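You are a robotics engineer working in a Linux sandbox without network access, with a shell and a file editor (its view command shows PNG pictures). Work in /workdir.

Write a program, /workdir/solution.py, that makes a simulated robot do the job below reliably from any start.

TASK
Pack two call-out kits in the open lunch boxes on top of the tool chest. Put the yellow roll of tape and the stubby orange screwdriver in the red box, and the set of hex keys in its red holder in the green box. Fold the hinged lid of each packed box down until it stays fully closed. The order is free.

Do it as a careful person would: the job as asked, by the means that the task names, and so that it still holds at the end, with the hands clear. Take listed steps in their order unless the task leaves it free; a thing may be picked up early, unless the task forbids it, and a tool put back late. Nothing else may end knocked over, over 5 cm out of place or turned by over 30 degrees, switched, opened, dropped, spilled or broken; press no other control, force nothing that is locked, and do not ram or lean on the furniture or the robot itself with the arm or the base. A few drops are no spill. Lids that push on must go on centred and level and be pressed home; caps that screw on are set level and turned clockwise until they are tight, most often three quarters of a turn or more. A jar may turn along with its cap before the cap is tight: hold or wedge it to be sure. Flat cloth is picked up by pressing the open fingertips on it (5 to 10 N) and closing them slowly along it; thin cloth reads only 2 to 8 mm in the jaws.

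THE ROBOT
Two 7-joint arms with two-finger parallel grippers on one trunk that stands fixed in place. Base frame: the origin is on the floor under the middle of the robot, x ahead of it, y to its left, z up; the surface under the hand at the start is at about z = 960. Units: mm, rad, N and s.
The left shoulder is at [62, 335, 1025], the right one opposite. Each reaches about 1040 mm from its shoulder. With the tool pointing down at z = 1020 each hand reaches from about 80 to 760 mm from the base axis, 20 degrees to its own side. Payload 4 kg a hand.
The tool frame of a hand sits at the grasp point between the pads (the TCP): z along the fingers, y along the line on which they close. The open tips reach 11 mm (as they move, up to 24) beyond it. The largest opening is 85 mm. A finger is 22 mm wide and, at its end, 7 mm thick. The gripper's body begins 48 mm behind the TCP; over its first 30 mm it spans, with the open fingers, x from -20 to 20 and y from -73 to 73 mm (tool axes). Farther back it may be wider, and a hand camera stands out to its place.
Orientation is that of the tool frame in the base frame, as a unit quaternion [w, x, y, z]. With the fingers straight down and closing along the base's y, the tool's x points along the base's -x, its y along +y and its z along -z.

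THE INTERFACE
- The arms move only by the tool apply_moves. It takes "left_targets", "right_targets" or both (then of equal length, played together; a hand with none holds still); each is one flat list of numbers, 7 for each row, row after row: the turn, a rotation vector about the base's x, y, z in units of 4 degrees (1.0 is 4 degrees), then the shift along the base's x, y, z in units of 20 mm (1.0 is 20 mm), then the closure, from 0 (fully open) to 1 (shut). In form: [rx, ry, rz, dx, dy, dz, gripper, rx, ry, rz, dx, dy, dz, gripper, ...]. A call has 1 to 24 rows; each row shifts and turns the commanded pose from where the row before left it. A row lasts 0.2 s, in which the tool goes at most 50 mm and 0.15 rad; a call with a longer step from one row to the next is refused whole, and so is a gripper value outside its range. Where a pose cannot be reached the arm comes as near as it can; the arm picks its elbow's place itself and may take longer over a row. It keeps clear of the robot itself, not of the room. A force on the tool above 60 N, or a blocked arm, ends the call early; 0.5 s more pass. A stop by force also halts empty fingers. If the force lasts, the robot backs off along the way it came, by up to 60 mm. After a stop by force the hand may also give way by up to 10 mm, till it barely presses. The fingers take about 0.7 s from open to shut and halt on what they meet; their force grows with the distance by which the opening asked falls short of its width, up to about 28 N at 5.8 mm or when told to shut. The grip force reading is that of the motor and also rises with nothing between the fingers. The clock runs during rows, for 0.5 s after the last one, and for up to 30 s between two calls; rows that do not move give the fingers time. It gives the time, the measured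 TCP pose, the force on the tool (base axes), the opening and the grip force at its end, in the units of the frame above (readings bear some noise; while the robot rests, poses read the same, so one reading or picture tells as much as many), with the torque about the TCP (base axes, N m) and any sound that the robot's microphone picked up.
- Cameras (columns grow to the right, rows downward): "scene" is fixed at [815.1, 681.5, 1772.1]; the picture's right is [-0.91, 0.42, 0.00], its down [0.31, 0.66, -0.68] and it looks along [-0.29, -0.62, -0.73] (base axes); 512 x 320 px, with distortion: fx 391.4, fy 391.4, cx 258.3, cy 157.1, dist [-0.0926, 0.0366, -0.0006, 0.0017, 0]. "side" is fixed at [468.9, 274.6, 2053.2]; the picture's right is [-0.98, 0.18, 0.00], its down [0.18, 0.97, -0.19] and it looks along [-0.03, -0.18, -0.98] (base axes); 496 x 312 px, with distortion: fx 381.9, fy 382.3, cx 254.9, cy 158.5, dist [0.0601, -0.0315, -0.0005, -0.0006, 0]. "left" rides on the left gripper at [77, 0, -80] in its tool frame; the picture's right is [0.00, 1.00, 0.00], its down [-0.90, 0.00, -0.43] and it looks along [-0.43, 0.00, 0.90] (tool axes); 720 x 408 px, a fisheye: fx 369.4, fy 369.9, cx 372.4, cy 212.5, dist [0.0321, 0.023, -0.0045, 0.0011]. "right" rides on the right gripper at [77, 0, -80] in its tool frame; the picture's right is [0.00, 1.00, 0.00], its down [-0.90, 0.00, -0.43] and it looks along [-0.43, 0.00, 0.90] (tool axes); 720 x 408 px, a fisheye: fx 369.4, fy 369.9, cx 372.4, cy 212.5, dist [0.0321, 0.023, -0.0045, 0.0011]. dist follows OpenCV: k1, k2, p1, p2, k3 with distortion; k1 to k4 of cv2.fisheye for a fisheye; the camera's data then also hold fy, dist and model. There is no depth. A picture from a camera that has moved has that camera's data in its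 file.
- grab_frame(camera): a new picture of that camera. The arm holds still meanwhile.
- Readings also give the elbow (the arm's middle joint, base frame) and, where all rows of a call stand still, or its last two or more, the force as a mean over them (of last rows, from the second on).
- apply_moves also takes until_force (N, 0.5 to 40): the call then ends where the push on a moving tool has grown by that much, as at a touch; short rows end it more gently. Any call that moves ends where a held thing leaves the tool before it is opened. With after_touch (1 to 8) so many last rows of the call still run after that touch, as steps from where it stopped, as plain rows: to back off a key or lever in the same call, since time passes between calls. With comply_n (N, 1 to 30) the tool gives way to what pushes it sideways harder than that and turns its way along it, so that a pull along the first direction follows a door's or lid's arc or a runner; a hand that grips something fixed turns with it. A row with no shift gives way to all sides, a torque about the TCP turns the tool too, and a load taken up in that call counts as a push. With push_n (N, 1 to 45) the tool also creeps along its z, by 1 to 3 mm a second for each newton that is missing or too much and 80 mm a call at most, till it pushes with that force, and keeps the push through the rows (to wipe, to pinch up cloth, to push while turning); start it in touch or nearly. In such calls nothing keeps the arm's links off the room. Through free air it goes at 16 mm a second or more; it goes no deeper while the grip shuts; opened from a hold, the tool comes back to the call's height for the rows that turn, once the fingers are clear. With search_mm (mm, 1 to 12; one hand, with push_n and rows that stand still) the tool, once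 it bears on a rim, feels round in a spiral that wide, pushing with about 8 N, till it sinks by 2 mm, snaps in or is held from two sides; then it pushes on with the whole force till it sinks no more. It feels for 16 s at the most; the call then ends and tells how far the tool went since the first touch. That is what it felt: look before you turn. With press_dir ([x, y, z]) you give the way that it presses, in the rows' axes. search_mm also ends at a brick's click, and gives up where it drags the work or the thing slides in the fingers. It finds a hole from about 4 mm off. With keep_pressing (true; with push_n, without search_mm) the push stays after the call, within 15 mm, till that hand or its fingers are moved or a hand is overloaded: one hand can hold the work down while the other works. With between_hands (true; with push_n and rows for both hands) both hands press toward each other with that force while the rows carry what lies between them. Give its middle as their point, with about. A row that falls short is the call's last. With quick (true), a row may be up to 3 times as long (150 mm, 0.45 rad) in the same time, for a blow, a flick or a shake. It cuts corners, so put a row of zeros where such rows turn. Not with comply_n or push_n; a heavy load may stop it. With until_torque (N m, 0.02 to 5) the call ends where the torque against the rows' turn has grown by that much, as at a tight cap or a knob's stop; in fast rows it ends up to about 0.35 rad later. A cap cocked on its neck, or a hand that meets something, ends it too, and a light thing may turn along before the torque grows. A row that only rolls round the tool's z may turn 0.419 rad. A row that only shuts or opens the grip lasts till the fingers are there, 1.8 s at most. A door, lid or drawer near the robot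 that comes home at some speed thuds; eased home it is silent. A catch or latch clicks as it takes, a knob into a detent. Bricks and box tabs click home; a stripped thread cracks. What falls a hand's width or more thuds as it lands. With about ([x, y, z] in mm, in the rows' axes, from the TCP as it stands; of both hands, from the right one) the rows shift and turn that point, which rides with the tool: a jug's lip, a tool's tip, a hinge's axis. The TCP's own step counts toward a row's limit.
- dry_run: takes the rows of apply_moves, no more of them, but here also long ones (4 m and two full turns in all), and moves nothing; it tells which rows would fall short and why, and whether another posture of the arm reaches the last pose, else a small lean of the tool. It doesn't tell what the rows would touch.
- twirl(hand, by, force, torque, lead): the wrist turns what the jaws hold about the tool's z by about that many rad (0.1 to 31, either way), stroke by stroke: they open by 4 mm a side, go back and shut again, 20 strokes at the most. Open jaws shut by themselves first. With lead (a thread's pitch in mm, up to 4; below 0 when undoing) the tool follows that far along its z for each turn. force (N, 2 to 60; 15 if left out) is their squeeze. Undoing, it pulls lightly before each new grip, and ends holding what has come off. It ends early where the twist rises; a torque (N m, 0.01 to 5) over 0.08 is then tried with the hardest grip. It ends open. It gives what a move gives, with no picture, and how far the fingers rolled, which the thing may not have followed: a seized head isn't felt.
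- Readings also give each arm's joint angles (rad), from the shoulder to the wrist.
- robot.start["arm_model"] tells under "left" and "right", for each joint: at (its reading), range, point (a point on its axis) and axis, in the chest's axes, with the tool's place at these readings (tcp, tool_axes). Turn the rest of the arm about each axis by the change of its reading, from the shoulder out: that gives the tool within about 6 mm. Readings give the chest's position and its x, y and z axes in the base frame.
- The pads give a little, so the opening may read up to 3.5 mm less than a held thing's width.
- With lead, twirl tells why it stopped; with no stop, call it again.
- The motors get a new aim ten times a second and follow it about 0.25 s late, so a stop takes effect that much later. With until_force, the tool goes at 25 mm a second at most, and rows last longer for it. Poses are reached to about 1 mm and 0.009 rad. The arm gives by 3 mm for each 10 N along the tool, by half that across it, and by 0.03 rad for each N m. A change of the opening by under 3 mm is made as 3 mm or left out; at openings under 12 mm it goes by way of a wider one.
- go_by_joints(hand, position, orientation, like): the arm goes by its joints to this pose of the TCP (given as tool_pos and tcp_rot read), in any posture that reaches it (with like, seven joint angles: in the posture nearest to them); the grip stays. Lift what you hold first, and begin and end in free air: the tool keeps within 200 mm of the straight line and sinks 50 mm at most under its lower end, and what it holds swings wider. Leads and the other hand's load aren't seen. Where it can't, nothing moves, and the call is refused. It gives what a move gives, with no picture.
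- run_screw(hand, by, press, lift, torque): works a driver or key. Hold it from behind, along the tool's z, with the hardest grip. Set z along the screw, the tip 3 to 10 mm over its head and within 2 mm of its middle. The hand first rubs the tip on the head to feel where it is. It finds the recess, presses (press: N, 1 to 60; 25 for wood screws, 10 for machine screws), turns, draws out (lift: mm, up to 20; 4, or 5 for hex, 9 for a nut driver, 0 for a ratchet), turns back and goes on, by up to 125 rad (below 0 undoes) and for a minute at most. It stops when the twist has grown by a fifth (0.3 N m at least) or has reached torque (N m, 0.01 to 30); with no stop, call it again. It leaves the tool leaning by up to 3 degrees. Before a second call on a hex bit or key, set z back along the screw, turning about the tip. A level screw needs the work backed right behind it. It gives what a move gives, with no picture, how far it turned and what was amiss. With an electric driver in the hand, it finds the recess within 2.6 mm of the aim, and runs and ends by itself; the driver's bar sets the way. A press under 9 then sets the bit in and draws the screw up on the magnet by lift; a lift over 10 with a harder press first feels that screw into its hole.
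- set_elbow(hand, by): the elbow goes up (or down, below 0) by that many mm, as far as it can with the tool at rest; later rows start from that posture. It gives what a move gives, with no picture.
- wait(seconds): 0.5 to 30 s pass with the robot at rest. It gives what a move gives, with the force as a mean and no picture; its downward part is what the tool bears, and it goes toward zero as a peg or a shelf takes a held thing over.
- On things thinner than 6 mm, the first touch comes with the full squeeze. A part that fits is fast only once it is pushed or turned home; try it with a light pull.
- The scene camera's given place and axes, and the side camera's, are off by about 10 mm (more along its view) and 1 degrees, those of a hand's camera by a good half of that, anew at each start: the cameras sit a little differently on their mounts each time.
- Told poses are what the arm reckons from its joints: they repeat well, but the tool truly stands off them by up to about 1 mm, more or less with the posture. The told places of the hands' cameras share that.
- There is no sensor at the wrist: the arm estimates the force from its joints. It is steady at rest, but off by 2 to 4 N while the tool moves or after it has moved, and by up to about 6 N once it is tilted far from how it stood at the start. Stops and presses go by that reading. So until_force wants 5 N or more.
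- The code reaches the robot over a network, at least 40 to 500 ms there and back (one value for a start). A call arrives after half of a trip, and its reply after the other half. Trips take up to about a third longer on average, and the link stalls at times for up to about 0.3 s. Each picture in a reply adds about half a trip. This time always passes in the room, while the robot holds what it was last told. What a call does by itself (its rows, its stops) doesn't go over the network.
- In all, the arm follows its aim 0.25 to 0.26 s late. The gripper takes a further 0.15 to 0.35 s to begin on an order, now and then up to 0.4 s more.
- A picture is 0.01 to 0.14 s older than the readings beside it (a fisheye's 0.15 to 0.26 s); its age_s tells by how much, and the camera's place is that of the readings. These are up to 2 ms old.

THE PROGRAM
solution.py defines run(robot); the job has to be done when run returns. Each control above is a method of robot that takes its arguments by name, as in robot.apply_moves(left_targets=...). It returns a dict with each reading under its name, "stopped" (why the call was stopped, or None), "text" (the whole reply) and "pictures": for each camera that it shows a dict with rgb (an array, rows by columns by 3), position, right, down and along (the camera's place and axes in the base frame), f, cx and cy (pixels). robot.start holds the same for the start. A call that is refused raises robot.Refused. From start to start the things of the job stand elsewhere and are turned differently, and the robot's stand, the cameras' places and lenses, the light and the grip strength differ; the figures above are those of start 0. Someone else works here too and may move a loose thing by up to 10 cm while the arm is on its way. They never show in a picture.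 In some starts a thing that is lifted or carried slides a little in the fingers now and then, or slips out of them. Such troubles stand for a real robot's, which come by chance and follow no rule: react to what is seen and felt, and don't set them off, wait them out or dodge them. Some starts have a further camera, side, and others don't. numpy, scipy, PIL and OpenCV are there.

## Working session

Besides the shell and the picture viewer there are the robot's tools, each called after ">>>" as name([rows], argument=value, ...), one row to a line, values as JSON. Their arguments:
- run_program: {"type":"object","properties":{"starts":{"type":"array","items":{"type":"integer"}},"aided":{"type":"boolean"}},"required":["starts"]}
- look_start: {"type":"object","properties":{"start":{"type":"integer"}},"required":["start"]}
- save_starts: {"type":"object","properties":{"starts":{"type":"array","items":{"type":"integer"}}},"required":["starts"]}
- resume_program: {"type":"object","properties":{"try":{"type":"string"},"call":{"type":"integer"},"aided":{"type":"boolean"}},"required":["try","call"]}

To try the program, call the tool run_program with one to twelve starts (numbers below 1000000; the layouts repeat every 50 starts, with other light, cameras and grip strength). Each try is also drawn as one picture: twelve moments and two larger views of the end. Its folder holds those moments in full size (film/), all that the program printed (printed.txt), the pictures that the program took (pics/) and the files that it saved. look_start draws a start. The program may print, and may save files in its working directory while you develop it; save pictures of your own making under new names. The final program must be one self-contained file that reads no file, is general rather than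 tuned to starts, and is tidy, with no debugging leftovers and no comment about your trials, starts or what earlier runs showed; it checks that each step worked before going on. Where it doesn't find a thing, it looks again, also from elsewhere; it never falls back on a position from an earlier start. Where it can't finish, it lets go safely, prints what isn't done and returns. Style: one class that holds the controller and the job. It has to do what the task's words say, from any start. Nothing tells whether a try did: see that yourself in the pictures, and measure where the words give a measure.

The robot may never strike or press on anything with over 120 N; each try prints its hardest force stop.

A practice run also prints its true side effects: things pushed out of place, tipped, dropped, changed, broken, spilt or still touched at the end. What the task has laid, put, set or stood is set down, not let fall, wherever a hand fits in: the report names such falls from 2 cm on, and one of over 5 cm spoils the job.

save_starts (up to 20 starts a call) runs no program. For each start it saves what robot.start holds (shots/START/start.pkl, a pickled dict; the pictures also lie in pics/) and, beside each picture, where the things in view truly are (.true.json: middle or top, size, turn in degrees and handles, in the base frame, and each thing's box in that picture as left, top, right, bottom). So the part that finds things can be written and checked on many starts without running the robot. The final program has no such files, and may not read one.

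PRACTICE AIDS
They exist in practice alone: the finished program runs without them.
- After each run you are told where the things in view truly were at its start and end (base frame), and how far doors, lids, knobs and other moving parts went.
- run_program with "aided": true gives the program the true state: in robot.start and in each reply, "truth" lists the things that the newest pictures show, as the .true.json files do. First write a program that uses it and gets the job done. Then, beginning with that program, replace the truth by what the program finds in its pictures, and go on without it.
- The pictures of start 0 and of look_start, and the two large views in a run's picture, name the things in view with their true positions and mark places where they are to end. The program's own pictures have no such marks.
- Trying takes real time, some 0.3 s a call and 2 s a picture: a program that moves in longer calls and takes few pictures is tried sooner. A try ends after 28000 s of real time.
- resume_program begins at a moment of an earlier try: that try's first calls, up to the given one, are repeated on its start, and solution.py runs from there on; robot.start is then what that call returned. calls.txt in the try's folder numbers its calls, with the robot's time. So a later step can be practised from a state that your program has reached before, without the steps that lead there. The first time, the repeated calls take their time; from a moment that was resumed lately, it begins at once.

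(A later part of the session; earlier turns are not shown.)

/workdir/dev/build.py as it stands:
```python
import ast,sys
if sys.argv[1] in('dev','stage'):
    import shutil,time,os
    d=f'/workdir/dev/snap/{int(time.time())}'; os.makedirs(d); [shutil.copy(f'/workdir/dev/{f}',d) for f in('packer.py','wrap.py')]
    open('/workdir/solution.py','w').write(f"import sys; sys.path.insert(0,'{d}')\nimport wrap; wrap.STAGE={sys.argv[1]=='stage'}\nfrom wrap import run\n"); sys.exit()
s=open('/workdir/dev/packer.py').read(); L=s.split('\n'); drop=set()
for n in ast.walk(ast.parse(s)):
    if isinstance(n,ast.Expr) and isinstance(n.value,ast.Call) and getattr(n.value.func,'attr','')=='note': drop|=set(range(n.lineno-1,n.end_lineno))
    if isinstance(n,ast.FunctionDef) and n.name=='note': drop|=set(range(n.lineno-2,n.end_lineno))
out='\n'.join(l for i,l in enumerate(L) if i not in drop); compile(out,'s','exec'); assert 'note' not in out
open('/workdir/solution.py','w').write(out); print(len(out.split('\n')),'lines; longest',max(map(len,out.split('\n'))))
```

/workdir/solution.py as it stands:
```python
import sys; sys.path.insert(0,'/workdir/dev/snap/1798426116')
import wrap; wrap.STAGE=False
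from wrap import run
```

```bash
cd /workdir/dev; grep -E "^ ?(63|69|72|73|130|207) " ../runs/031_start457/log.txt | grep -v -e route -e " mv " | cut -c1-190; echo; grep -E "^ ?(110) " ../runs/031_start607/log.txt | grep -v -e route -e " mv " | cut -c1-190; OMP_NUM_THREADS=1 python3 rp.py 031_start457 68 129 206 207 >/dev/null
```

```text
 63   129s    track red box 382 [ 88 101  82  20 104   9] [ 88 101  80  20 104   8] [0 0 0 0 0 0] [563.5 233.3 960. ] 104.89
 63   129s    track green box 368 [  0  83   0  81 114 105] [  0  73   0  81 114 105] [0 0 0 0 0 0] [ 612.8 -253.7  960. ] 104.92
 63   129s    track tape 0.98 1.00 [475.9  90.8 960. ] True 1.00
 63   129s    search screwdriver 0.73 1.00 [453.   12.8 960. ] h33/0.58 slant 18
 63   129s    track hex key set 0.68 1.00 [697.6 -86.1 960. ] True 1.00
 63   129s    track socket 0.91 1.00 [780.  -42.8 960. ] True 1.00
 63   129s    err red b[-1.4 -0.4 -0.2] green[ 0.7 -0.5 -0.3] tape[ 0.9 -1.2  0. ] screw[ 9.   2.8 -9.4] hex k[-0.4 -1.1 -0.2] socke[0.  0.2 0. ]
 63   129s  picking screwdriver left 1 2.46 0.55 10.00 0.00 -25.00 54 [ 0.  0. 70.]
 69   148s    track red box 59 [20 52] [20 39] [0 0] [561.8 235.  960. ] 104.88
 69   148s    track green box 126 [  1 128] [  1 128] [0 0] [ 612.1 -253.3  960. ] 105.02
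 69   148s    track tape 0.97 0.55 [474.4  91.3 960. ] False 0.58
 69   148s    track screwdriver 0.64 1.00 [451.   12.9 960. ] True 1.00
 69   148s    track hex key set 0.44 0.08 [695.3 -82.9 960. ] False 0.09
 69   148s    track socket 0.87 0.39 [779.5 -42.3 960. ] False 0.39
 69   148s    err red b[-1.4 -0.4 -0.2] green[ 0.7 -0.5 -0.3] tape[ 0.9 -1.2  0. ] screw[ 9.   2.8 -9.4] hex k[-0.4 -1.1 -0.2] socke[0.  0.2 0. ]
 69   148s SETBACK RuntimeError('the screwdriver is not where it was')
 73   151s    track red box 58 [20 52] [20 39] [0 0] [561.5 235.1 960. ] 104.89
 73   151s    track green box 128 [  0 128] [  0 128] [0 0] [ 612.2 -253.2  960. ] 105.02
 73   151s    track tape 0.97 0.55 [474.4  90.8 960. ] False 0.59
 73   151s    track hex key set 0.43 0.08 [696.8 -80.2 960. ] False 0.09
 73   151s    track socket 0.87 0.39 [779.5 -42.3 960. ] False 0.39
 73   151s    err red b[-1.4 -0.4 -0.2] green[ 0.7 -0.5 -0.3] tape[ 0.9 -1.2  0. ] screw[ 9.   2.8 -9.4] hex k[-0.4 -1.1 -0.2] socke[0.  0.2 0. ]
130   266s    track red box 110 [65 66] [57 54] [0 0] [562.7 234.3 960. ] 104.99
130   266s    track green box 135 [  8 128] [  8 128] [0 0] [ 612.3 -253.   960. ] 105.00
130   266s    track tape 0.94 1.00 [474.9  90.8 960. ] True 1.00
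130   266s    track screwdriver 0.22 0.00 [513.3 226.5 963. ] False 0.00
130   266s    track hex key set 0.22 1.00 [680.8 -88.  960. ] False 1.00
130   266s    search hex key set 0.78 0.96 [443.5 360.1 960. ] h28/0.7 slant 0
130   266s    track socket 0.75 0.76 [779.5 -41.3 960. ] False 0.80
130   266s    err red b[-1.4 -0.4 -0.2] green[ 0.7 -0.5 -0.3] tape[-0.1 -1.2  0. ] screw[-3.7  0.5 -4. ] hex k[-1.4 -1.2 -0.7] socke[ 0.1 -0.3  0. ]
207   441s    track red box 85 [ 0 96] [ 0 85] [0 0] [563.4 234.2 960. ] 0.40
207   441s    track green box 149 [ 24 128] [ 24 128] [0 0] [ 612.1 -253.7  960. ] 105.01
207   441s    track hex key set 0.42 0.94 [ 777.2 -126.4  960. ] True 1.00
207   441s    search hex key set 0.76 0.87 [ 750.1 -100.8  960. ] h36/0.7 slant 0
207   441s    track socket 0.92 0.44 [779.6 -43.3 960. ] False 0.41
207   441s    err red b[-1.4 -0.4 -0.2] green[ 0.7 -0.5 -0.3] tape[-1.3 -1.   0. ] screw[-2.1  1.  -5.8] hex k[ 41.8  -0.1 -34.2] socke[0.5 0.2 0. ]

110   253s    track red box 82 [ 0 98] [ 0 82] [0 0] [561.1 234.6 960. ] 0.34
110   253s    track green box 150 [ 24 128] [ 24 128] [0 0] [ 611.7 -252.4  960. ] 105.01
110   253s    track hex key set 0.54 0.86 [ 780.2 -124.8  960. ] True 0.82
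110   253s    track socket 0.30 1.00 [843.  -93.1 960. ] False 1.00
110   253s    search socket 0.62 1.00 [ 853.3 -252.   960. ] h0/0.53 slant 0
110   253s    err red b[-1.3 -0.7 -0.1] green[ 0.6  0.6 -0.2] tape[-1.1 -1.3  0. ] screw[-1.4  0.  -1.1] hex k[17.2 14.2 -3.3] socke[ 38.4 -38.7   0. ]
```

View /tmp/a.png

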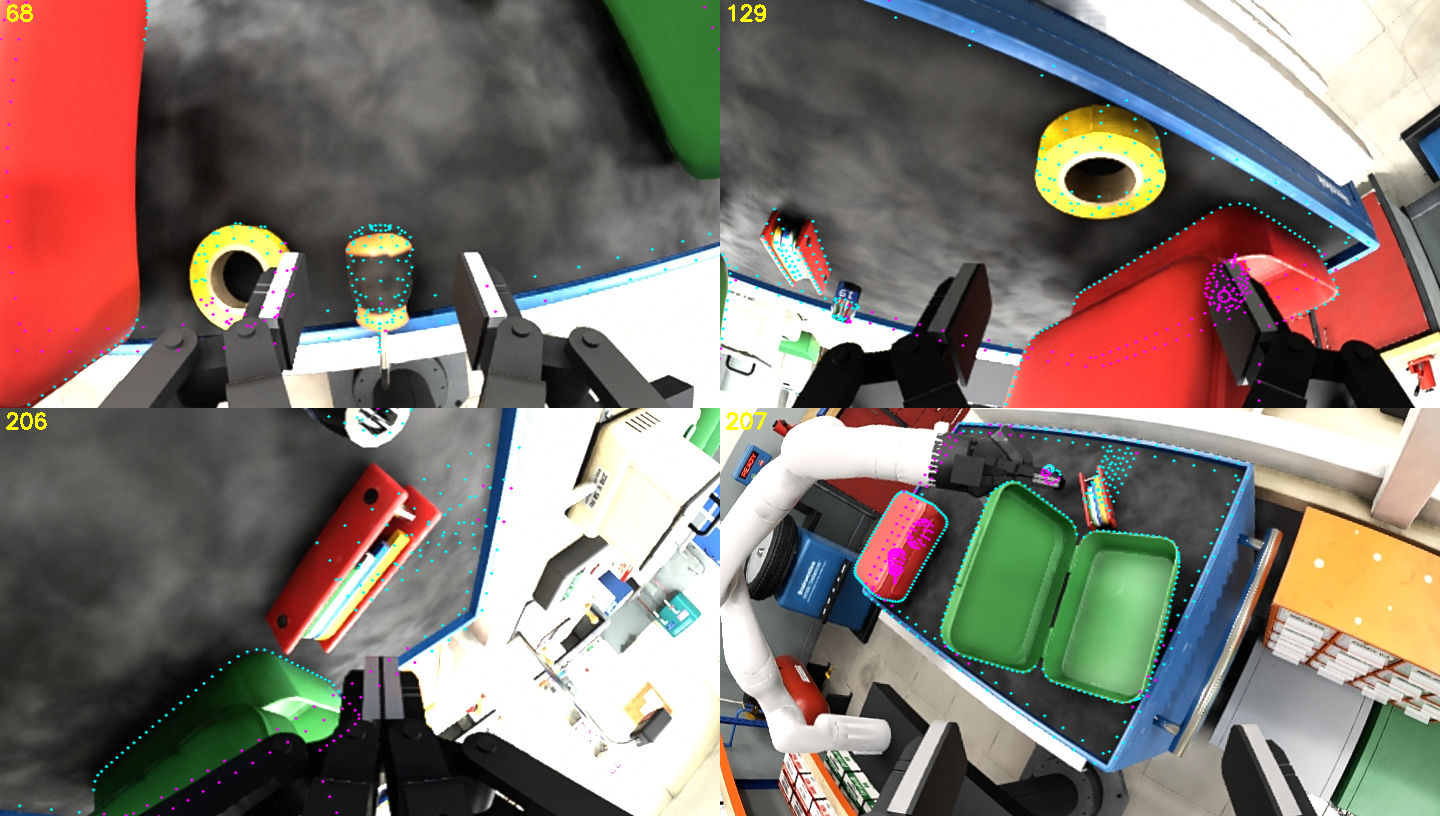

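```bash
cd /workdir/dev; python3 build.py final; cp /workdir/solution.py final_v8.py; python3 -m pyflakes /workdir/solution.py 2>&1 | head; grep -n -i -E "open\(|truth|pickle|imwrite|import |trial run|start [0-9]|TODO|debug" /workdir/solution.py; md5sum /workdir/solution.py
```

```text
1500 lines; longest 115
python3.13: No module named pyflakes
7:from copy import copy
8:from types import SimpleNamespace
10:import cv2
11:import numpy as np
12:from scipy.ndimage import map_coordinates
13:from scipy.sparse.csgraph import dijkstra
14:from scipy.spatial.transform import Rotation
dc24f8273c21c51033651d0006be5cda  /workdir/solution.py
```

>>> run_program(starts=[40,41,42,43,44,45,46,47,48,49], aided=false)

```text
start 40: the program ran to its end; ended at 286 s after 144 calls; force stops 0; side effects: none; picture: runs/032_start40/film.png
truly, at the start (base frame, mm): insulating tape middle [472.0, 129.0, 969.0], turned -135.0 degrees; lunch box middle [653.0, 241.0, 981.0], turned -43.0 degrees; stubby screwdriver middle [410.0, 223.0, 976.0], turned -7.0 degrees; lunch box lid middle [730.0, 322.0, 1070.0], turned to 105.0 degrees (shut 0.0, open 105.0); hex key set middle [625.0, 42.0, 974.0], turned 180.0 degrees; lunch box middle [613.0, -165.0, 981.0], turned 151.0 degrees; second lunch box lid middle [559.0, -263.0, 1070.0], turned to 105.0 degrees (shut 0.0, open 105.0); top tool chest drawer middle [461.0, 50.0, 872.0], slid to 0.0 (shut 0.0, open 375.0)
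truly, at the end (base frame, mm): insulating tape middle [691.0, 216.0, 973.0], turned -43.0 degrees; lunch box middle [653.0, 241.0, 981.0], turned -43.0 degrees; stubby screwdriver middle [629.0, 249.0, 980.0], turned -87.0 degrees; lunch box lid middle [651.0, 239.0, 1027.0], turned to -0.0 degrees (shut 0.0, open 105.0); hex key set middle [614.0, -166.0, 978.0], turned 151.0 degrees; lunch box middle [613.0, -165.0, 981.0], turned 151.0 degrees; second lunch box lid middle [614.0, -163.0, 1027.0], turned to -0.0 degrees (shut 0.0, open 105.0)
truly, parts that move: lunch box lid turns from 0 (shut) to 105 (open) degrees: 105 at the start, -0 to 105 on the way, -0 at the end; second lunch box lid turns from 0 (shut) to 105 (open) degrees: 105 at the start, -0 to 105 on the way, -0 at the end; top tool chest drawer slides from 0 (shut) to 375 (open) mm: 0 at the start, 0 to 0 on the way, 0 at the end; top left relay cabinet drawer slides from 0 (shut) to 125 (open) mm: 0 at the start, 0 to 0 on the way, 0 at the end; top second relay cabinet drawer slides from 0 (shut) to 125 (open) mm: 0 at the start, 0 to 0 on the way, 0 at the end; second left relay cabinet drawer slides from 0 (shut) to 125 (open) mm: 0 at the start, 0 to 0 on the way, 0 at the end; second second relay cabinet drawer slides from 0 (shut) to 125 (open) mm: 0 at the start, 0 to 0 on the way, 0 at the end; top third relay cabinet drawer slides from 0 (shut) to 125 (open) mm: 0 at the start, 0 to 0 on the way, 0 at the end
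Both kits are packed and shut.

start 41: the program ran to its end; ended at 323 s after 154 calls; force stops 0; side effects: none; picture: runs/032_start41/film.png
truly, at the start (base frame, mm): insulating tape middle [581.0, 44.0, 969.0], turned 170.0 degrees; lunch box middle [755.0, 195.0, 981.0], turned 15.0 degrees; stubby screwdriver middle [534.0, -86.0, 976.0], turned -13.0 degrees; lunch box lid middle [726.0, 303.0, 1070.0], turned to 105.0 degrees (shut 0.0, open 105.0); hex key set middle [558.0, -170.0, 974.0], turned -180.0 degrees; lunch box middle [775.0, -302.0, 981.0], turned 8.0 degrees; second lunch box lid middle [759.0, -191.0, 1070.0], turned to 105.0 degrees (shut 0.0, open 105.0)
truly, at the end (base frame, mm): insulating tape middle [711.0, 182.0, 973.0], turned 137.0 degrees; lunch box middle [756.0, 195.0, 981.0], turned 15.0 degrees; stubby screwdriver middle [802.0, 188.0, 980.0], turned -15.0 degrees; lunch box lid middle [756.0, 192.0, 1027.0], turned to -0.0 degrees (shut 0.0, open 105.0); hex key set middle [773.0, -302.0, 978.0], turned -172.0 degrees; lunch box middle [775.0, -302.0, 981.0], turned 8.0 degrees; second lunch box lid middle [775.0, -305.0, 1027.0], turned to -0.0 degrees (shut 0.0, open 105.0)
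truly, parts that move: lunch box lid turns from 0 (shut) to 105 (open) degrees: 105 at the start, -0 to 105 on the way, -0 at the end; second lunch box lid turns from 0 (shut) to 105 (open) degrees: 105 at the start, -0 to 105 on the way, -0 at the end; top tool chest drawer slides from 0 (shut) to 375 (open) mm: 0 at the start, 0 to 0 on the way, 0 at the end; second tool chest drawer slides from 0 (shut) to 375 (open) mm: 0 at the start, 0 to 0 on the way, 0 at the end; third tool chest drawer slides from 0 (shut) to 375 (open) mm: 0 at the start, 0 to 0 on the way, 0 at the end; fourth tool chest drawer slides from 0 (shut) to 375 (open) mm: 0 at the start, 0 to 0 on the way, 0 at the end; top left relay cabinet drawer slides from 0 (shut) to 125 (open) mm: 0 at the start, 0 to 0 on the way, 0 at the end; second left relay cabinet drawer slides from 0 (shut) to 125 (open) mm: 0 at the start, 0 to 0 on the way, 0 at the end
Setback: the tape is not where it was.
Both kits are packed and shut.

start 42: the program ran to its end; ended at 300 s after 158 calls; force stops 0; side effects: none; picture: runs/032_start42/film.png
truly, at the start (base frame, mm): insulating tape middle [422.0, -63.0, 969.0], turned -81.0 degrees; lunch box middle [528.0, 105.0, 981.0], turned -92.0 degrees; stubby screwdriver middle [650.0, -154.0, 976.0], turned 164.0 degrees; lunch box lid middle [640.0, 101.0, 1070.0], turned to 105.0 degrees (shut 0.0, open 105.0); hex key set middle [475.0, -221.0, 974.0], turned 56.0 degrees; lunch box middle [650.0, -287.0, 981.0], turned 180.0 degrees; second lunch box lid middle [650.0, -399.0, 1070.0], turned to 105.0 degrees (shut 0.0, open 105.0); top tool chest drawer middle [511.0, -50.0, 872.0], slid to 0.0 (shut 0.0, open 375.0)
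truly, at the end (base frame, mm): insulating tape middle [540.0, 150.0, 973.0], turned -34.0 degrees; lunch box middle [528.0, 105.0, 981.0], turned -92.0 degrees; stubby screwdriver middle [517.0, 62.0, 980.0], turned -136.0 degrees; lunch box lid middle [525.0, 105.0, 1027.0], turned to -0.0 degrees (shut 0.0, open 105.0); hex key set middle [649.0, -286.0, 978.0], turned 0.0 degrees; lunch box middle [650.0, -287.0, 981.0], turned -180.0 degrees; second lunch box lid middle [650.0, -284.0, 1027.0], turned to -0.0 degrees (shut 0.0, open 105.0)
truly, parts that move: lunch box lid turns from 0 (shut) to 105 (open) degrees: 105 at the start, -0 to 105 on the way, -0 at the end; second lunch box lid turns from 0 (shut) to 105 (open) degrees: 105 at the start, -0 to 105 on the way, -0 at the end; top tool chest drawer slides from 0 (shut) to 375 (open) mm: 0 at the start, 0 to 0 on the way, 0 at the end; top left relay cabinet drawer slides from 0 (shut) to 125 (open) mm: 0 at the start, 0 to 0 on the way, 0 at the end; second left relay cabinet drawer slides from 0 (shut) to 125 (open) mm: 0 at the start, 0 to 0 on the way, 0 at the end; top second relay cabinet drawer slides from 0 (shut) to 125 (open) mm: 0 at the start, 0 to 0 on the way, 0 at the end; third left relay cabinet drawer slides from 0 (shut) to 125 (open) mm: 0 at the start, 0 to 0 on the way, 0 at the end; second second relay cabinet drawer slides from 0 (shut) to 125 (open) mm: 0 at the start, 0 to 0 on the way, 0 at the end
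Setback: the tape is not where it was.
Both kits are packed and shut.

start 43: the program ran to its end; ended at 288 s after 157 calls; force stops 0; side effects: none; picture: runs/032_start43/film.png
truly, at the start (base frame, mm): insulating tape middle [380.0, 287.0, 969.0], turned 136.0 degrees; lunch box middle [600.0, 310.0, 981.0], turned 6.0 degrees; stubby screwdriver middle [566.0, -6.0, 976.0], turned -140.0 degrees; lunch box lid middle [588.0, 421.0, 1070.0], turned to 105.0 degrees (shut 0.0, open 105.0); hex key set middle [425.0, -204.0, 974.0], turned -15.0 degrees; lunch box middle [668.0, -143.0, 981.0], turned -177.0 degrees; second lunch box lid middle [674.0, -255.0, 1070.0], turned to 105.0 degrees (shut 0.0, open 105.0); top tool chest drawer middle [461.0, 50.0, 872.0], slid to 0.0 (shut 0.0, open 375.0); wheel socket middle [680.0, -29.0, 980.0], turned -90.0 degrees
truly, at the end (base frame, mm): insulating tape middle [555.0, 314.0, 973.0], turned 97.0 degrees; lunch box middle [600.0, 310.0, 981.0], turned 6.0 degrees; stubby screwdriver middle [644.0, 307.0, 980.0], turned -38.0 degrees; lunch box lid middle [600.0, 307.0, 1027.0], turned to -0.0 degrees (shut 0.0, open 105.0); hex key set middle [668.0, -143.0, 978.0], turned 4.0 degrees; lunch box middle [668.0, -143.0, 981.0], turned -177.0 degrees; second lunch box lid middle [668.0, -140.0, 1027.0], turned to -0.0 degrees (shut 0.0, open 105.0)
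truly, parts that move: lunch box lid turns from 0 (shut) to 105 (open) degrees: 105 at the start, -0 to 105 on the way, -0 at the end; second lunch box lid turns from 0 (shut) to 105 (open) degrees: 105 at the start, -0 to 105 on the way, -0 at the end; top tool chest drawer slides from 0 (shut) to 375 (open) mm: 0 at the start, 0 to 0 on the way, 0 at the end; top left relay cabinet drawer slides from 0 (shut) to 125 (open) mm: 0 at the start, 0 to 0 on the way, 0 at the end; second left relay cabinet drawer slides from 0 (shut) to 125 (open) mm: 0 at the start, 0 to 0 on the way, 0 at the end; top second relay cabinet drawer slides from 0 (shut) to 125 (open) mm: 0 at the start, 0 to 0 on the way, 0 at the end; third left relay cabinet drawer slides from 0 (shut) to 125 (open) mm: 0 at the start, 0 to 0 on the way, 0 at the end; second second relay cabinet drawer slides from 0 (shut) to 125 (open) mm: 0 at the start, 0 to 0 on the way, 0 at the end
Setback: the hex key set is not where it was.
Both kits are packed and shut.

start 44: the program ran to its end; ended at 346 s after 178 calls; force stops 0; side effects: none; picture: runs/032_start44/film.png
truly, at the start (base frame, mm): insulating tape middle [678.0, 28.0, 969.0], turned -33.0 degrees; lunch box middle [703.0, 184.0, 981.0], turned -168.0 degrees; stubby screwdriver middle [511.0, -105.0, 976.0], turned -157.0 degrees; lunch box lid middle [727.0, 75.0, 1070.0], turned to 105.0 degrees (shut 0.0, open 105.0); hex key set middle [547.0, -224.0, 974.0], turned 86.0 degrees; lunch box middle [764.0, -271.0, 981.0], turned 55.0 degrees; second lunch box lid middle [672.0, -207.0, 1070.0], turned to 105.0 degrees (shut 0.0, open 105.0); top tool chest drawer middle [561.0, -50.0, 872.0], slid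 to 0.0 (shut 0.0, open 375.0)
truly, at the end (base frame, mm): insulating tape middle [657.0, 172.0, 973.0], turned -110.0 degrees; lunch box middle [704.0, 184.0, 981.0], turned -168.0 degrees; stubby screwdriver middle [748.0, 194.0, 980.0], turned 132.0 degrees; lunch box lid middle [703.0, 186.0, 1027.0], turned to -0.0 degrees (shut 0.0, open 105.0); hex key set middle [759.0, -280.0, 978.0], turned -125.0 degrees; lunch box middle [765.0, -271.0, 981.0], turned 55.0 degrees; second lunch box lid middle [767.0, -273.0, 1027.0], turned to -0.0 degrees (shut 0.0, open 105.0)
truly, parts that move: lunch box lid turns from 0 (shut) to 105 (open) degrees: 105 at the start, -0 to 105 on the way, -0 at the end; second lunch box lid turns from 0 (shut) to 105 (open) degrees: 105 at the start, -0 to 105 on the way, -0 at the end; top tool chest drawer slides from 0 (shut) to 375 (open) mm: 0 at the start, 0 to 0 on the way, 0 at the end; second tool chest drawer slides from 0 (shut) to 375 (open) mm: 0 at the start, 0 to 0 on the way, 0 at the end; third tool chest drawer slides from 0 (shut) to 375 (open) mm: 0 at the start, 0 to 0 on the way, 0 at the end; top left relay cabinet drawer slides from 0 (shut) to 125 (open) mm: 0 at the start, 0 to 0 on the way, 0 at the end; fourth tool chest drawer slides from 0 (shut) to 375 (open) mm: 0 at the start, 0 to 0 on the way, 0 at the end; second left relay cabinet drawer slides from 0 (shut) to 125 (open) mm: 0 at the start, 0 to 0 on the way, 0 at the end
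Setback: the hex key set is not where it was.
Setback: the hex key set is not where it was.
Both kits are packed and shut.

start 45: the program ran to its end; ended at 282 s after 142 calls; force stops 0; side effects: none; picture: runs/032_start45/film.png
truly, at the start (base frame, mm): insulating tape middle [523.0, 45.0, 969.0], turned 156.0 degrees; lunch box middle [700.0, 100.0, 981.0], turned 7.0 degrees; stubby screwdriver middle [594.0, -143.0, 976.0], turned 113.0 degrees; lunch box lid middle [687.0, 211.0, 1070.0], turned to 105.0 degrees (shut 0.0, open 105.0); hex key set middle [486.0, -291.0, 974.0], turned 62.0 degrees; lunch box middle [650.0, -299.0, 981.0], turned 180.0 degrees; second lunch box lid middle [650.0, -411.0, 1070.0], turned to 105.0 degrees (shut 0.0, open 105.0); top tool chest drawer middle [511.0, -50.0, 872.0], slid to 0.0 (shut 0.0, open 375.0)
truly, at the end (base frame, mm): insulating tape middle [743.0, 95.0, 973.0], turned 132.0 degrees; lunch box middle [700.0, 100.0, 981.0], turned 7.0 degrees; stubby screwdriver middle [654.0, 94.0, 980.0], turned 142.0 degrees; lunch box lid middle [700.0, 97.0, 1027.0], turned to -0.0 degrees (shut 0.0, open 105.0); hex key set middle [649.0, -297.0, 978.0], turned 0.0 degrees; lunch box middle [650.0, -299.0, 981.0], turned 180.0 degrees; second lunch box lid middle [650.0, -296.0, 1027.0], turned to -0.0 degrees (shut 0.0, open 105.0)
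truly, parts that move: lunch box lid turns from 0 (shut) to 105 (open) degrees: 105 at the start, -0 to 105 on the way, -0 at the end; second lunch box lid turns from 0 (shut) to 105 (open) degrees: 105 at the start, -0 to 105 on the way, -0 at the end; top tool chest drawer slides from 0 (shut) to 375 (open) mm: 0 at the start, 0 to 0 on the way, 0 at the end; top left relay cabinet drawer slides from 0 (shut) to 125 (open) mm: 0 at the start, 0 to 0 on the way, 0 at the end; second left relay cabinet drawer slides from 0 (shut) to 125 (open) mm: 0 at the start, 0 to 0 on the way, 0 at the end; top second relay cabinet drawer slides from 0 (shut) to 125 (open) mm: 0 at the start, 0 to 0 on the way, 0 at the end; second second relay cabinet drawer slides from 0 (shut) to 125 (open) mm: 0 at the start, 0 to 0 on the way, 0 at the end; third second relay cabinet drawer slides from 0 (shut) to 125 (open) mm: 0 at the start, 0 to 0 on the way, 0 at the end
Both kits are packed and shut.

start 46: the program ran to its end; ended at 317 s after 162 calls; force stops 0; side effects: none; picture: runs/032_start46/film.png
truly, at the start (base frame, mm): insulating tape middle [475.0, -24.0, 969.0], turned -171.0 degrees; lunch box middle [667.0, 115.0, 981.0], turned 24.0 degrees; stubby screwdriver middle [606.0, -50.0, 976.0], turned 4.0 degrees; lunch box lid middle [621.0, 217.0, 1070.0], turned to 105.0 degrees (shut 0.0, open 105.0); hex key set middle [498.0, -172.0, 974.0], turned -111.0 degrees; lunch box middle [731.0, -210.0, 981.0], turned -97.0 degrees; second lunch box lid middle [842.0, -224.0, 1070.0], turned to 105.0 degrees (shut 0.0, open 105.0); top tool chest drawer middle [561.0, 0.0, 872.0], slid to 0.0 (shut 0.0, open 375.0)
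truly, at the end (base frame, mm): insulating tape middle [625.0, 96.0, 973.0], turned -176.0 degrees; lunch box middle [667.0, 115.0, 981.0], turned 24.0 degrees; stubby screwdriver middle [697.0, 152.0, 980.0], turned 56.0 degrees; lunch box lid middle [668.0, 112.0, 1027.0], turned to -0.0 degrees (shut 0.0, open 105.0); hex key set middle [731.0, -211.0, 978.0], turned -112.0 degrees; lunch box middle [731.0, -210.0, 981.0], turned -97.0 degrees; second lunch box lid middle [728.0, -210.0, 1027.0], turned to -0.0 degrees (shut 0.0, open 105.0)
truly, parts that move: lunch box lid turns from 0 (shut) to 105 (open) degrees: 105 at the start, -0 to 105 on the way, -0 at the end; second lunch box lid turns from 0 (shut) to 105 (open) degrees: 105 at the start, -0 to 105 on the way, -0 at the end; top tool chest drawer slides from 0 (shut) to 375 (open) mm: 0 at the start, 0 to 0 on the way, 0 at the end; second tool chest drawer slides from 0 (shut) to 375 (open) mm: 0 at the start, 0 to 0 on the way, 0 at the end; third tool chest drawer slides from 0 (shut) to 375 (open) mm: 0 at the start, 0 to 0 on the way, 0 at the end; top left relay cabinet drawer slides from 0 (shut) to 125 (open) mm: 0 at the start, 0 to 0 on the way, 0 at the end; second left relay cabinet drawer slides from 0 (shut) to 125 (open) mm: 0 at the start, 0 to 0 on the way, 0 at the end; top second relay cabinet drawer slides from 0 (shut) to 125 (open) mm: 0 at the start, 0 to 0 on the way, 0 at the end
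Setback: the screwdriver is not where it was.
Both kits are packed and shut.

start 47: the program ran to its end; ended at 677 s after 287 calls; force stops 0; side effects: none; picture: runs/032_start47/film.png
truly, at the start (base frame, mm): insulating tape middle [471.0, 297.0, 969.0], turned 10.0 degrees; lunch box middle [754.0, 261.0, 981.0], turned 36.0 degrees; stubby screwdriver middle [492.0, -1.0, 976.0], turned -72.0 degrees; lunch box lid middle [689.0, 352.0, 1070.0], turned to 105.0 degrees (shut 0.0, open 105.0); hex key set middle [639.0, -238.0, 974.0], turned -155.0 degrees; lunch box middle [746.0, -88.0, 981.0], turned 164.0 degrees; second lunch box lid middle [714.0, -195.0, 1070.0], turned to 105.0 degrees (shut 0.0, open 105.0)
truly, at the end (base frame, mm): insulating tape middle [722.0, 226.0, 973.0], turned 16.0 degrees; lunch box middle [754.0, 261.0, 981.0], turned 36.0 degrees; stubby screwdriver middle [799.0, 271.0, 973.0], turned 8.0 degrees; lunch box lid middle [755.0, 259.0, 1027.0], turned to -0.0 degrees (shut 0.0, open 105.0); hex key set middle [746.0, -87.0, 978.0], turned 163.0 degrees; lunch box middle [746.0, -88.0, 981.0], turned 164.0 degrees; second lunch box lid middle [747.0, -86.0, 1027.0], turned to -0.0 degrees (shut 0.0, open 105.0)
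truly, parts that move: lunch box lid turns from 0 (shut) to 105 (open) degrees: 105 at the start, -0 to 105 on the way, -0 at the end; second lunch box lid turns from 0 (shut) to 105 (open) degrees: 105 at the start, -0 to 105 on the way, -0 at the end; top tool chest drawer slides from 0 (shut) to 375 (open) mm: 0 at the start, 0 to 0 on the way, 0 at the end; second tool chest drawer slides from 0 (shut) to 375 (open) mm: 0 at the start, 0 to 0 on the way, 0 at the end; third tool chest drawer slides from 0 (shut) to 375 (open) mm: 0 at the start, 0 to 0 on the way, 0 at the end; fourth tool chest drawer slides from 0 (shut) to 375 (open) mm: 0 at the start, 0 to 0 on the way, 0 at the end; top left relay cabinet drawer slides from 0 (shut) to 125 (open) mm: 0 at the start, 0 to 0 on the way, 0 at the end; second left relay cabinet drawer slides from 0 (shut) to 125 (open) mm: 0 at the start, 0 to 0 on the way, 0 at the end
Setback: the screwdriver slipped out of the fingers.
Setback: the hex key set slipped out of the fingers.
Setback: the screwdriver is not where it was.
Both kits are packed and shut.

start 48: the program ran to its end; ended at 317 s after 159 calls; force stops 0; side effects: none; picture: runs/032_start48/film.png
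truly, at the start (base frame, mm): insulating tape middle [383.0, -128.0, 969.0], turned 111.0 degrees; lunch box middle [618.0, 197.0, 981.0], turned 60.0 degrees; stubby screwdriver middle [365.0, 25.0, 976.0], turned -103.0 degrees; lunch box lid middle [521.0, 252.0, 1070.0], turned to 105.0 degrees (shut 0.0, open 105.0); hex key set middle [437.0, -270.0, 974.0], turned -104.0 degrees; lunch box middle [614.0, -210.0, 981.0], turned 150.0 degrees; second lunch box lid middle [559.0, -307.0, 1070.0], turned to 105.0 degrees (shut 0.0, open 105.0); top tool chest drawer middle [461.0, 0.0, 872.0], slid to 0.0 (shut 0.0, open 375.0)
truly, at the end (base frame, mm): insulating tape middle [648.0, 231.0, 973.0], turned 124.0 degrees; lunch box middle [618.0, 197.0, 981.0], turned 60.0 degrees; stubby screwdriver middle [601.0, 180.0, 980.0], turned 99.0 degrees; lunch box lid middle [620.0, 196.0, 1027.0], turned to -0.0 degrees (shut 0.0, open 105.0); hex key set middle [600.0, -214.0, 978.0], turned 136.0 degrees; lunch box middle [614.0, -210.0, 981.0], turned 150.0 degrees; second lunch box lid middle [615.0, -208.0, 1027.0], turned to -0.0 degrees (shut 0.0, open 105.0)
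truly, parts that move: lunch box lid turns from 0 (shut) to 105 (open) degrees: 105 at the start, -0 to 105 on the way, -0 at the end; second lunch box lid turns from 0 (shut) to 105 (open) degrees: 105 at the start, -0 to 105 on the way, -0 at the end; top tool chest drawer slides from 0 (shut) to 375 (open) mm: 0 at the start, 0 to 0 on the way, 0 at the end; shredder lid turns from 0 (shut) to 92 (open) degrees: -0 at the start, -0 to -0 on the way, -0 at the end; top left relay cabinet drawer slides from 0 (shut) to 125 (open) mm: 0 at the start, 0 to 0 on the way, 0 at the end; top second relay cabinet drawer slides from 0 (shut) to 125 (open) mm: 0 at the start, 0 to 0 on the way, 0 at the end; second left relay cabinet drawer slides from 0 (shut) to 125 (open) mm: 0 at the start, 0 to 0 on the way, 0 at the end; third left relay cabinet drawer slides from 0 (shut) to 125 (open) mm: 0 at the start, 0 to 0 on the way, 0 at the end
Setback: the screwdriver is not where it was.
Both kits are packed and shut.

start 49: the program ran to its end; ended at 336 s after 162 calls; force stops 0; side effects: none; picture: runs/032_start49/film.png
truly, at the start (base frame, mm): insulating tape middle [431.0, 221.0, 969.0], turned 85.0 degrees; lunch box middle [635.0, 275.0, 981.0], turned -148.0 degrees; stubby screwdriver middle [616.0, 85.0, 976.0], turned -27.0 degrees; lunch box lid middle [694.0, 180.0, 1070.0], turned to 105.0 degrees (shut 0.0, open 105.0); hex key set middle [430.0, 108.0, 974.0], turned 145.0 degrees; lunch box middle [626.0, -141.0, 981.0], turned -64.0 degrees; second lunch box lid middle [726.0, -92.0, 1070.0], turned to 105.0 degrees (shut 0.0, open 105.0); top tool chest drawer middle [461.0, 50.0, 872.0], slid to 0.0 (shut 0.0,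 open 375.0)
truly, at the end (base frame, mm): insulating tape middle [602.0, 241.0, 973.0], turned -79.0 degrees; lunch box middle [635.0, 275.0, 981.0], turned -148.0 degrees; stubby screwdriver middle [648.0, 290.0, 980.0], turned -12.0 degrees; lunch box lid middle [634.0, 277.0, 1027.0], turned to -0.0 degrees (shut 0.0, open 105.0); hex key set middle [627.0, -143.0, 978.0], turned -63.0 degrees; lunch box middle [626.0, -141.0, 981.0], turned -64.0 degrees; second lunch box lid middle [624.0, -142.0, 1027.0], turned to -0.0 degrees (shut 0.0, open 105.0)
truly, parts that move: lunch box lid turns from 0 (shut) to 105 (open) degrees: 105 at the start, -0 to 105 on the way, -0 at the end; second lunch box lid turns from 0 (shut) to 105 (open) degrees: 105 at the start, -0 to 105 on the way, -0 at the end; top tool chest drawer slides from 0 (shut) to 375 (open) mm: 0 at the start, 0 to 0 on the way, 0 at the end; second tool chest drawer slides from 0 (shut) to 375 (open) mm: 0 at the start, 0 to 0 on the way, 0 at the end; third tool chest drawer slides from 0 (shut) to 375 (open) mm: 0 at the start, 0 to 0 on the way, 0 at the end; fourth tool chest drawer slides from 0 (shut) to 375 (open) mm: 0 at the start, 0 to 0 on the way, 0 at the end; top left relay cabinet drawer slides from 0 (shut) to 125 (open) mm: 0 at the start, 0 to 0 on the way, 0 at the end; second left relay cabinet drawer slides from 0 (shut) to 125 (open) mm: 0 at the start, 0 to 0 on the way, 0 at the end
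Both kits are packed and shut.
```

```bash
cd /workdir; md5sum solution.py dev/final_v8.py; python3 -c "import ast;ast.parse(open('solution.py').read());print('parses')"; ls runs | tail -15; for s in 40 41 42 43 44 45 46 47 48 49; do echo "== $s"; cat runs/032_start$s/printed.txt | tail -20; done
```

```text
dc24f8273c21c51033651d0006be5cda  solution.py
dc24f8273c21c51033651d0006be5cda  dev/final_v8.py
parses
031_start457
031_start509
031_start555
031_start607
031_start633
032_start40
032_start41
032_start42
032_start43
032_start44
032_start45
032_start46
032_start47
032_start48
032_start49
== 40
Both kits are packed and shut.
== 41
Setback: the tape is not where it was.
Both kits are packed and shut.
== 42
Setback: the tape is not where it was.
Both kits are packed and shut.
== 43
Setback: the hex key set is not where it was.
Both kits are packed and shut.
== 44
Setback: the hex key set is not where it was.
Setback: the hex key set is not where it was.
Both kits are packed and shut.
== 45
Both kits are packed and shut.
== 46
Setback: the screwdriver is not where it was.
Both kits are packed and shut.
== 47
Setback: the screwdriver slipped out of the fingers.
Setback: the hex key set slipped out of the fingers.
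Setback: the screwdriver is not where it was.
Both kits are packed and shut.
== 48
Setback: the screwdriver is not where it was.
Both kits are packed and shut.
== 49
Both kits are packed and shut.
```

View /workdir/runs/032_start47/film.png

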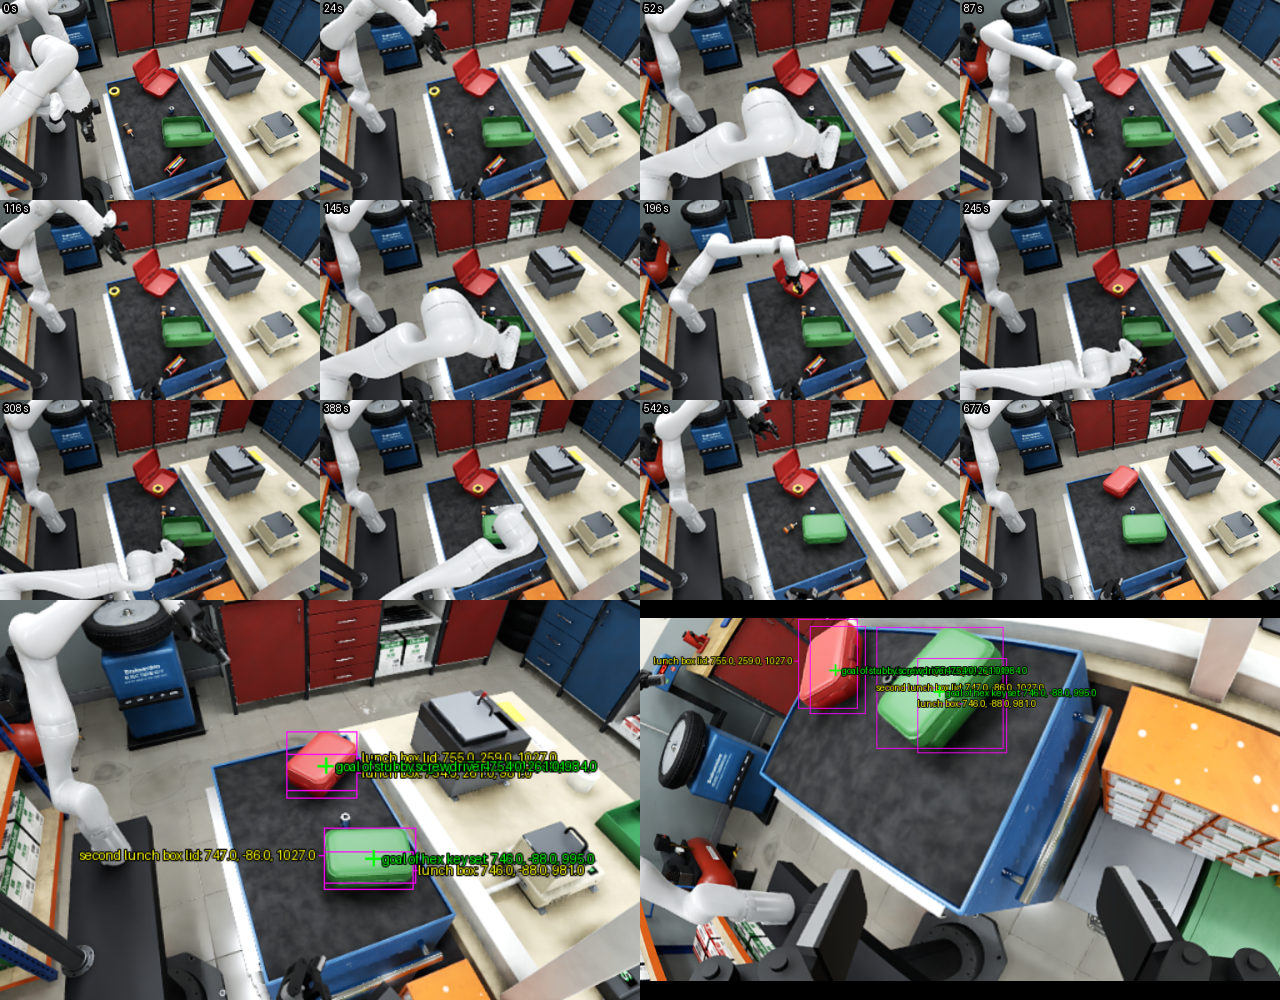

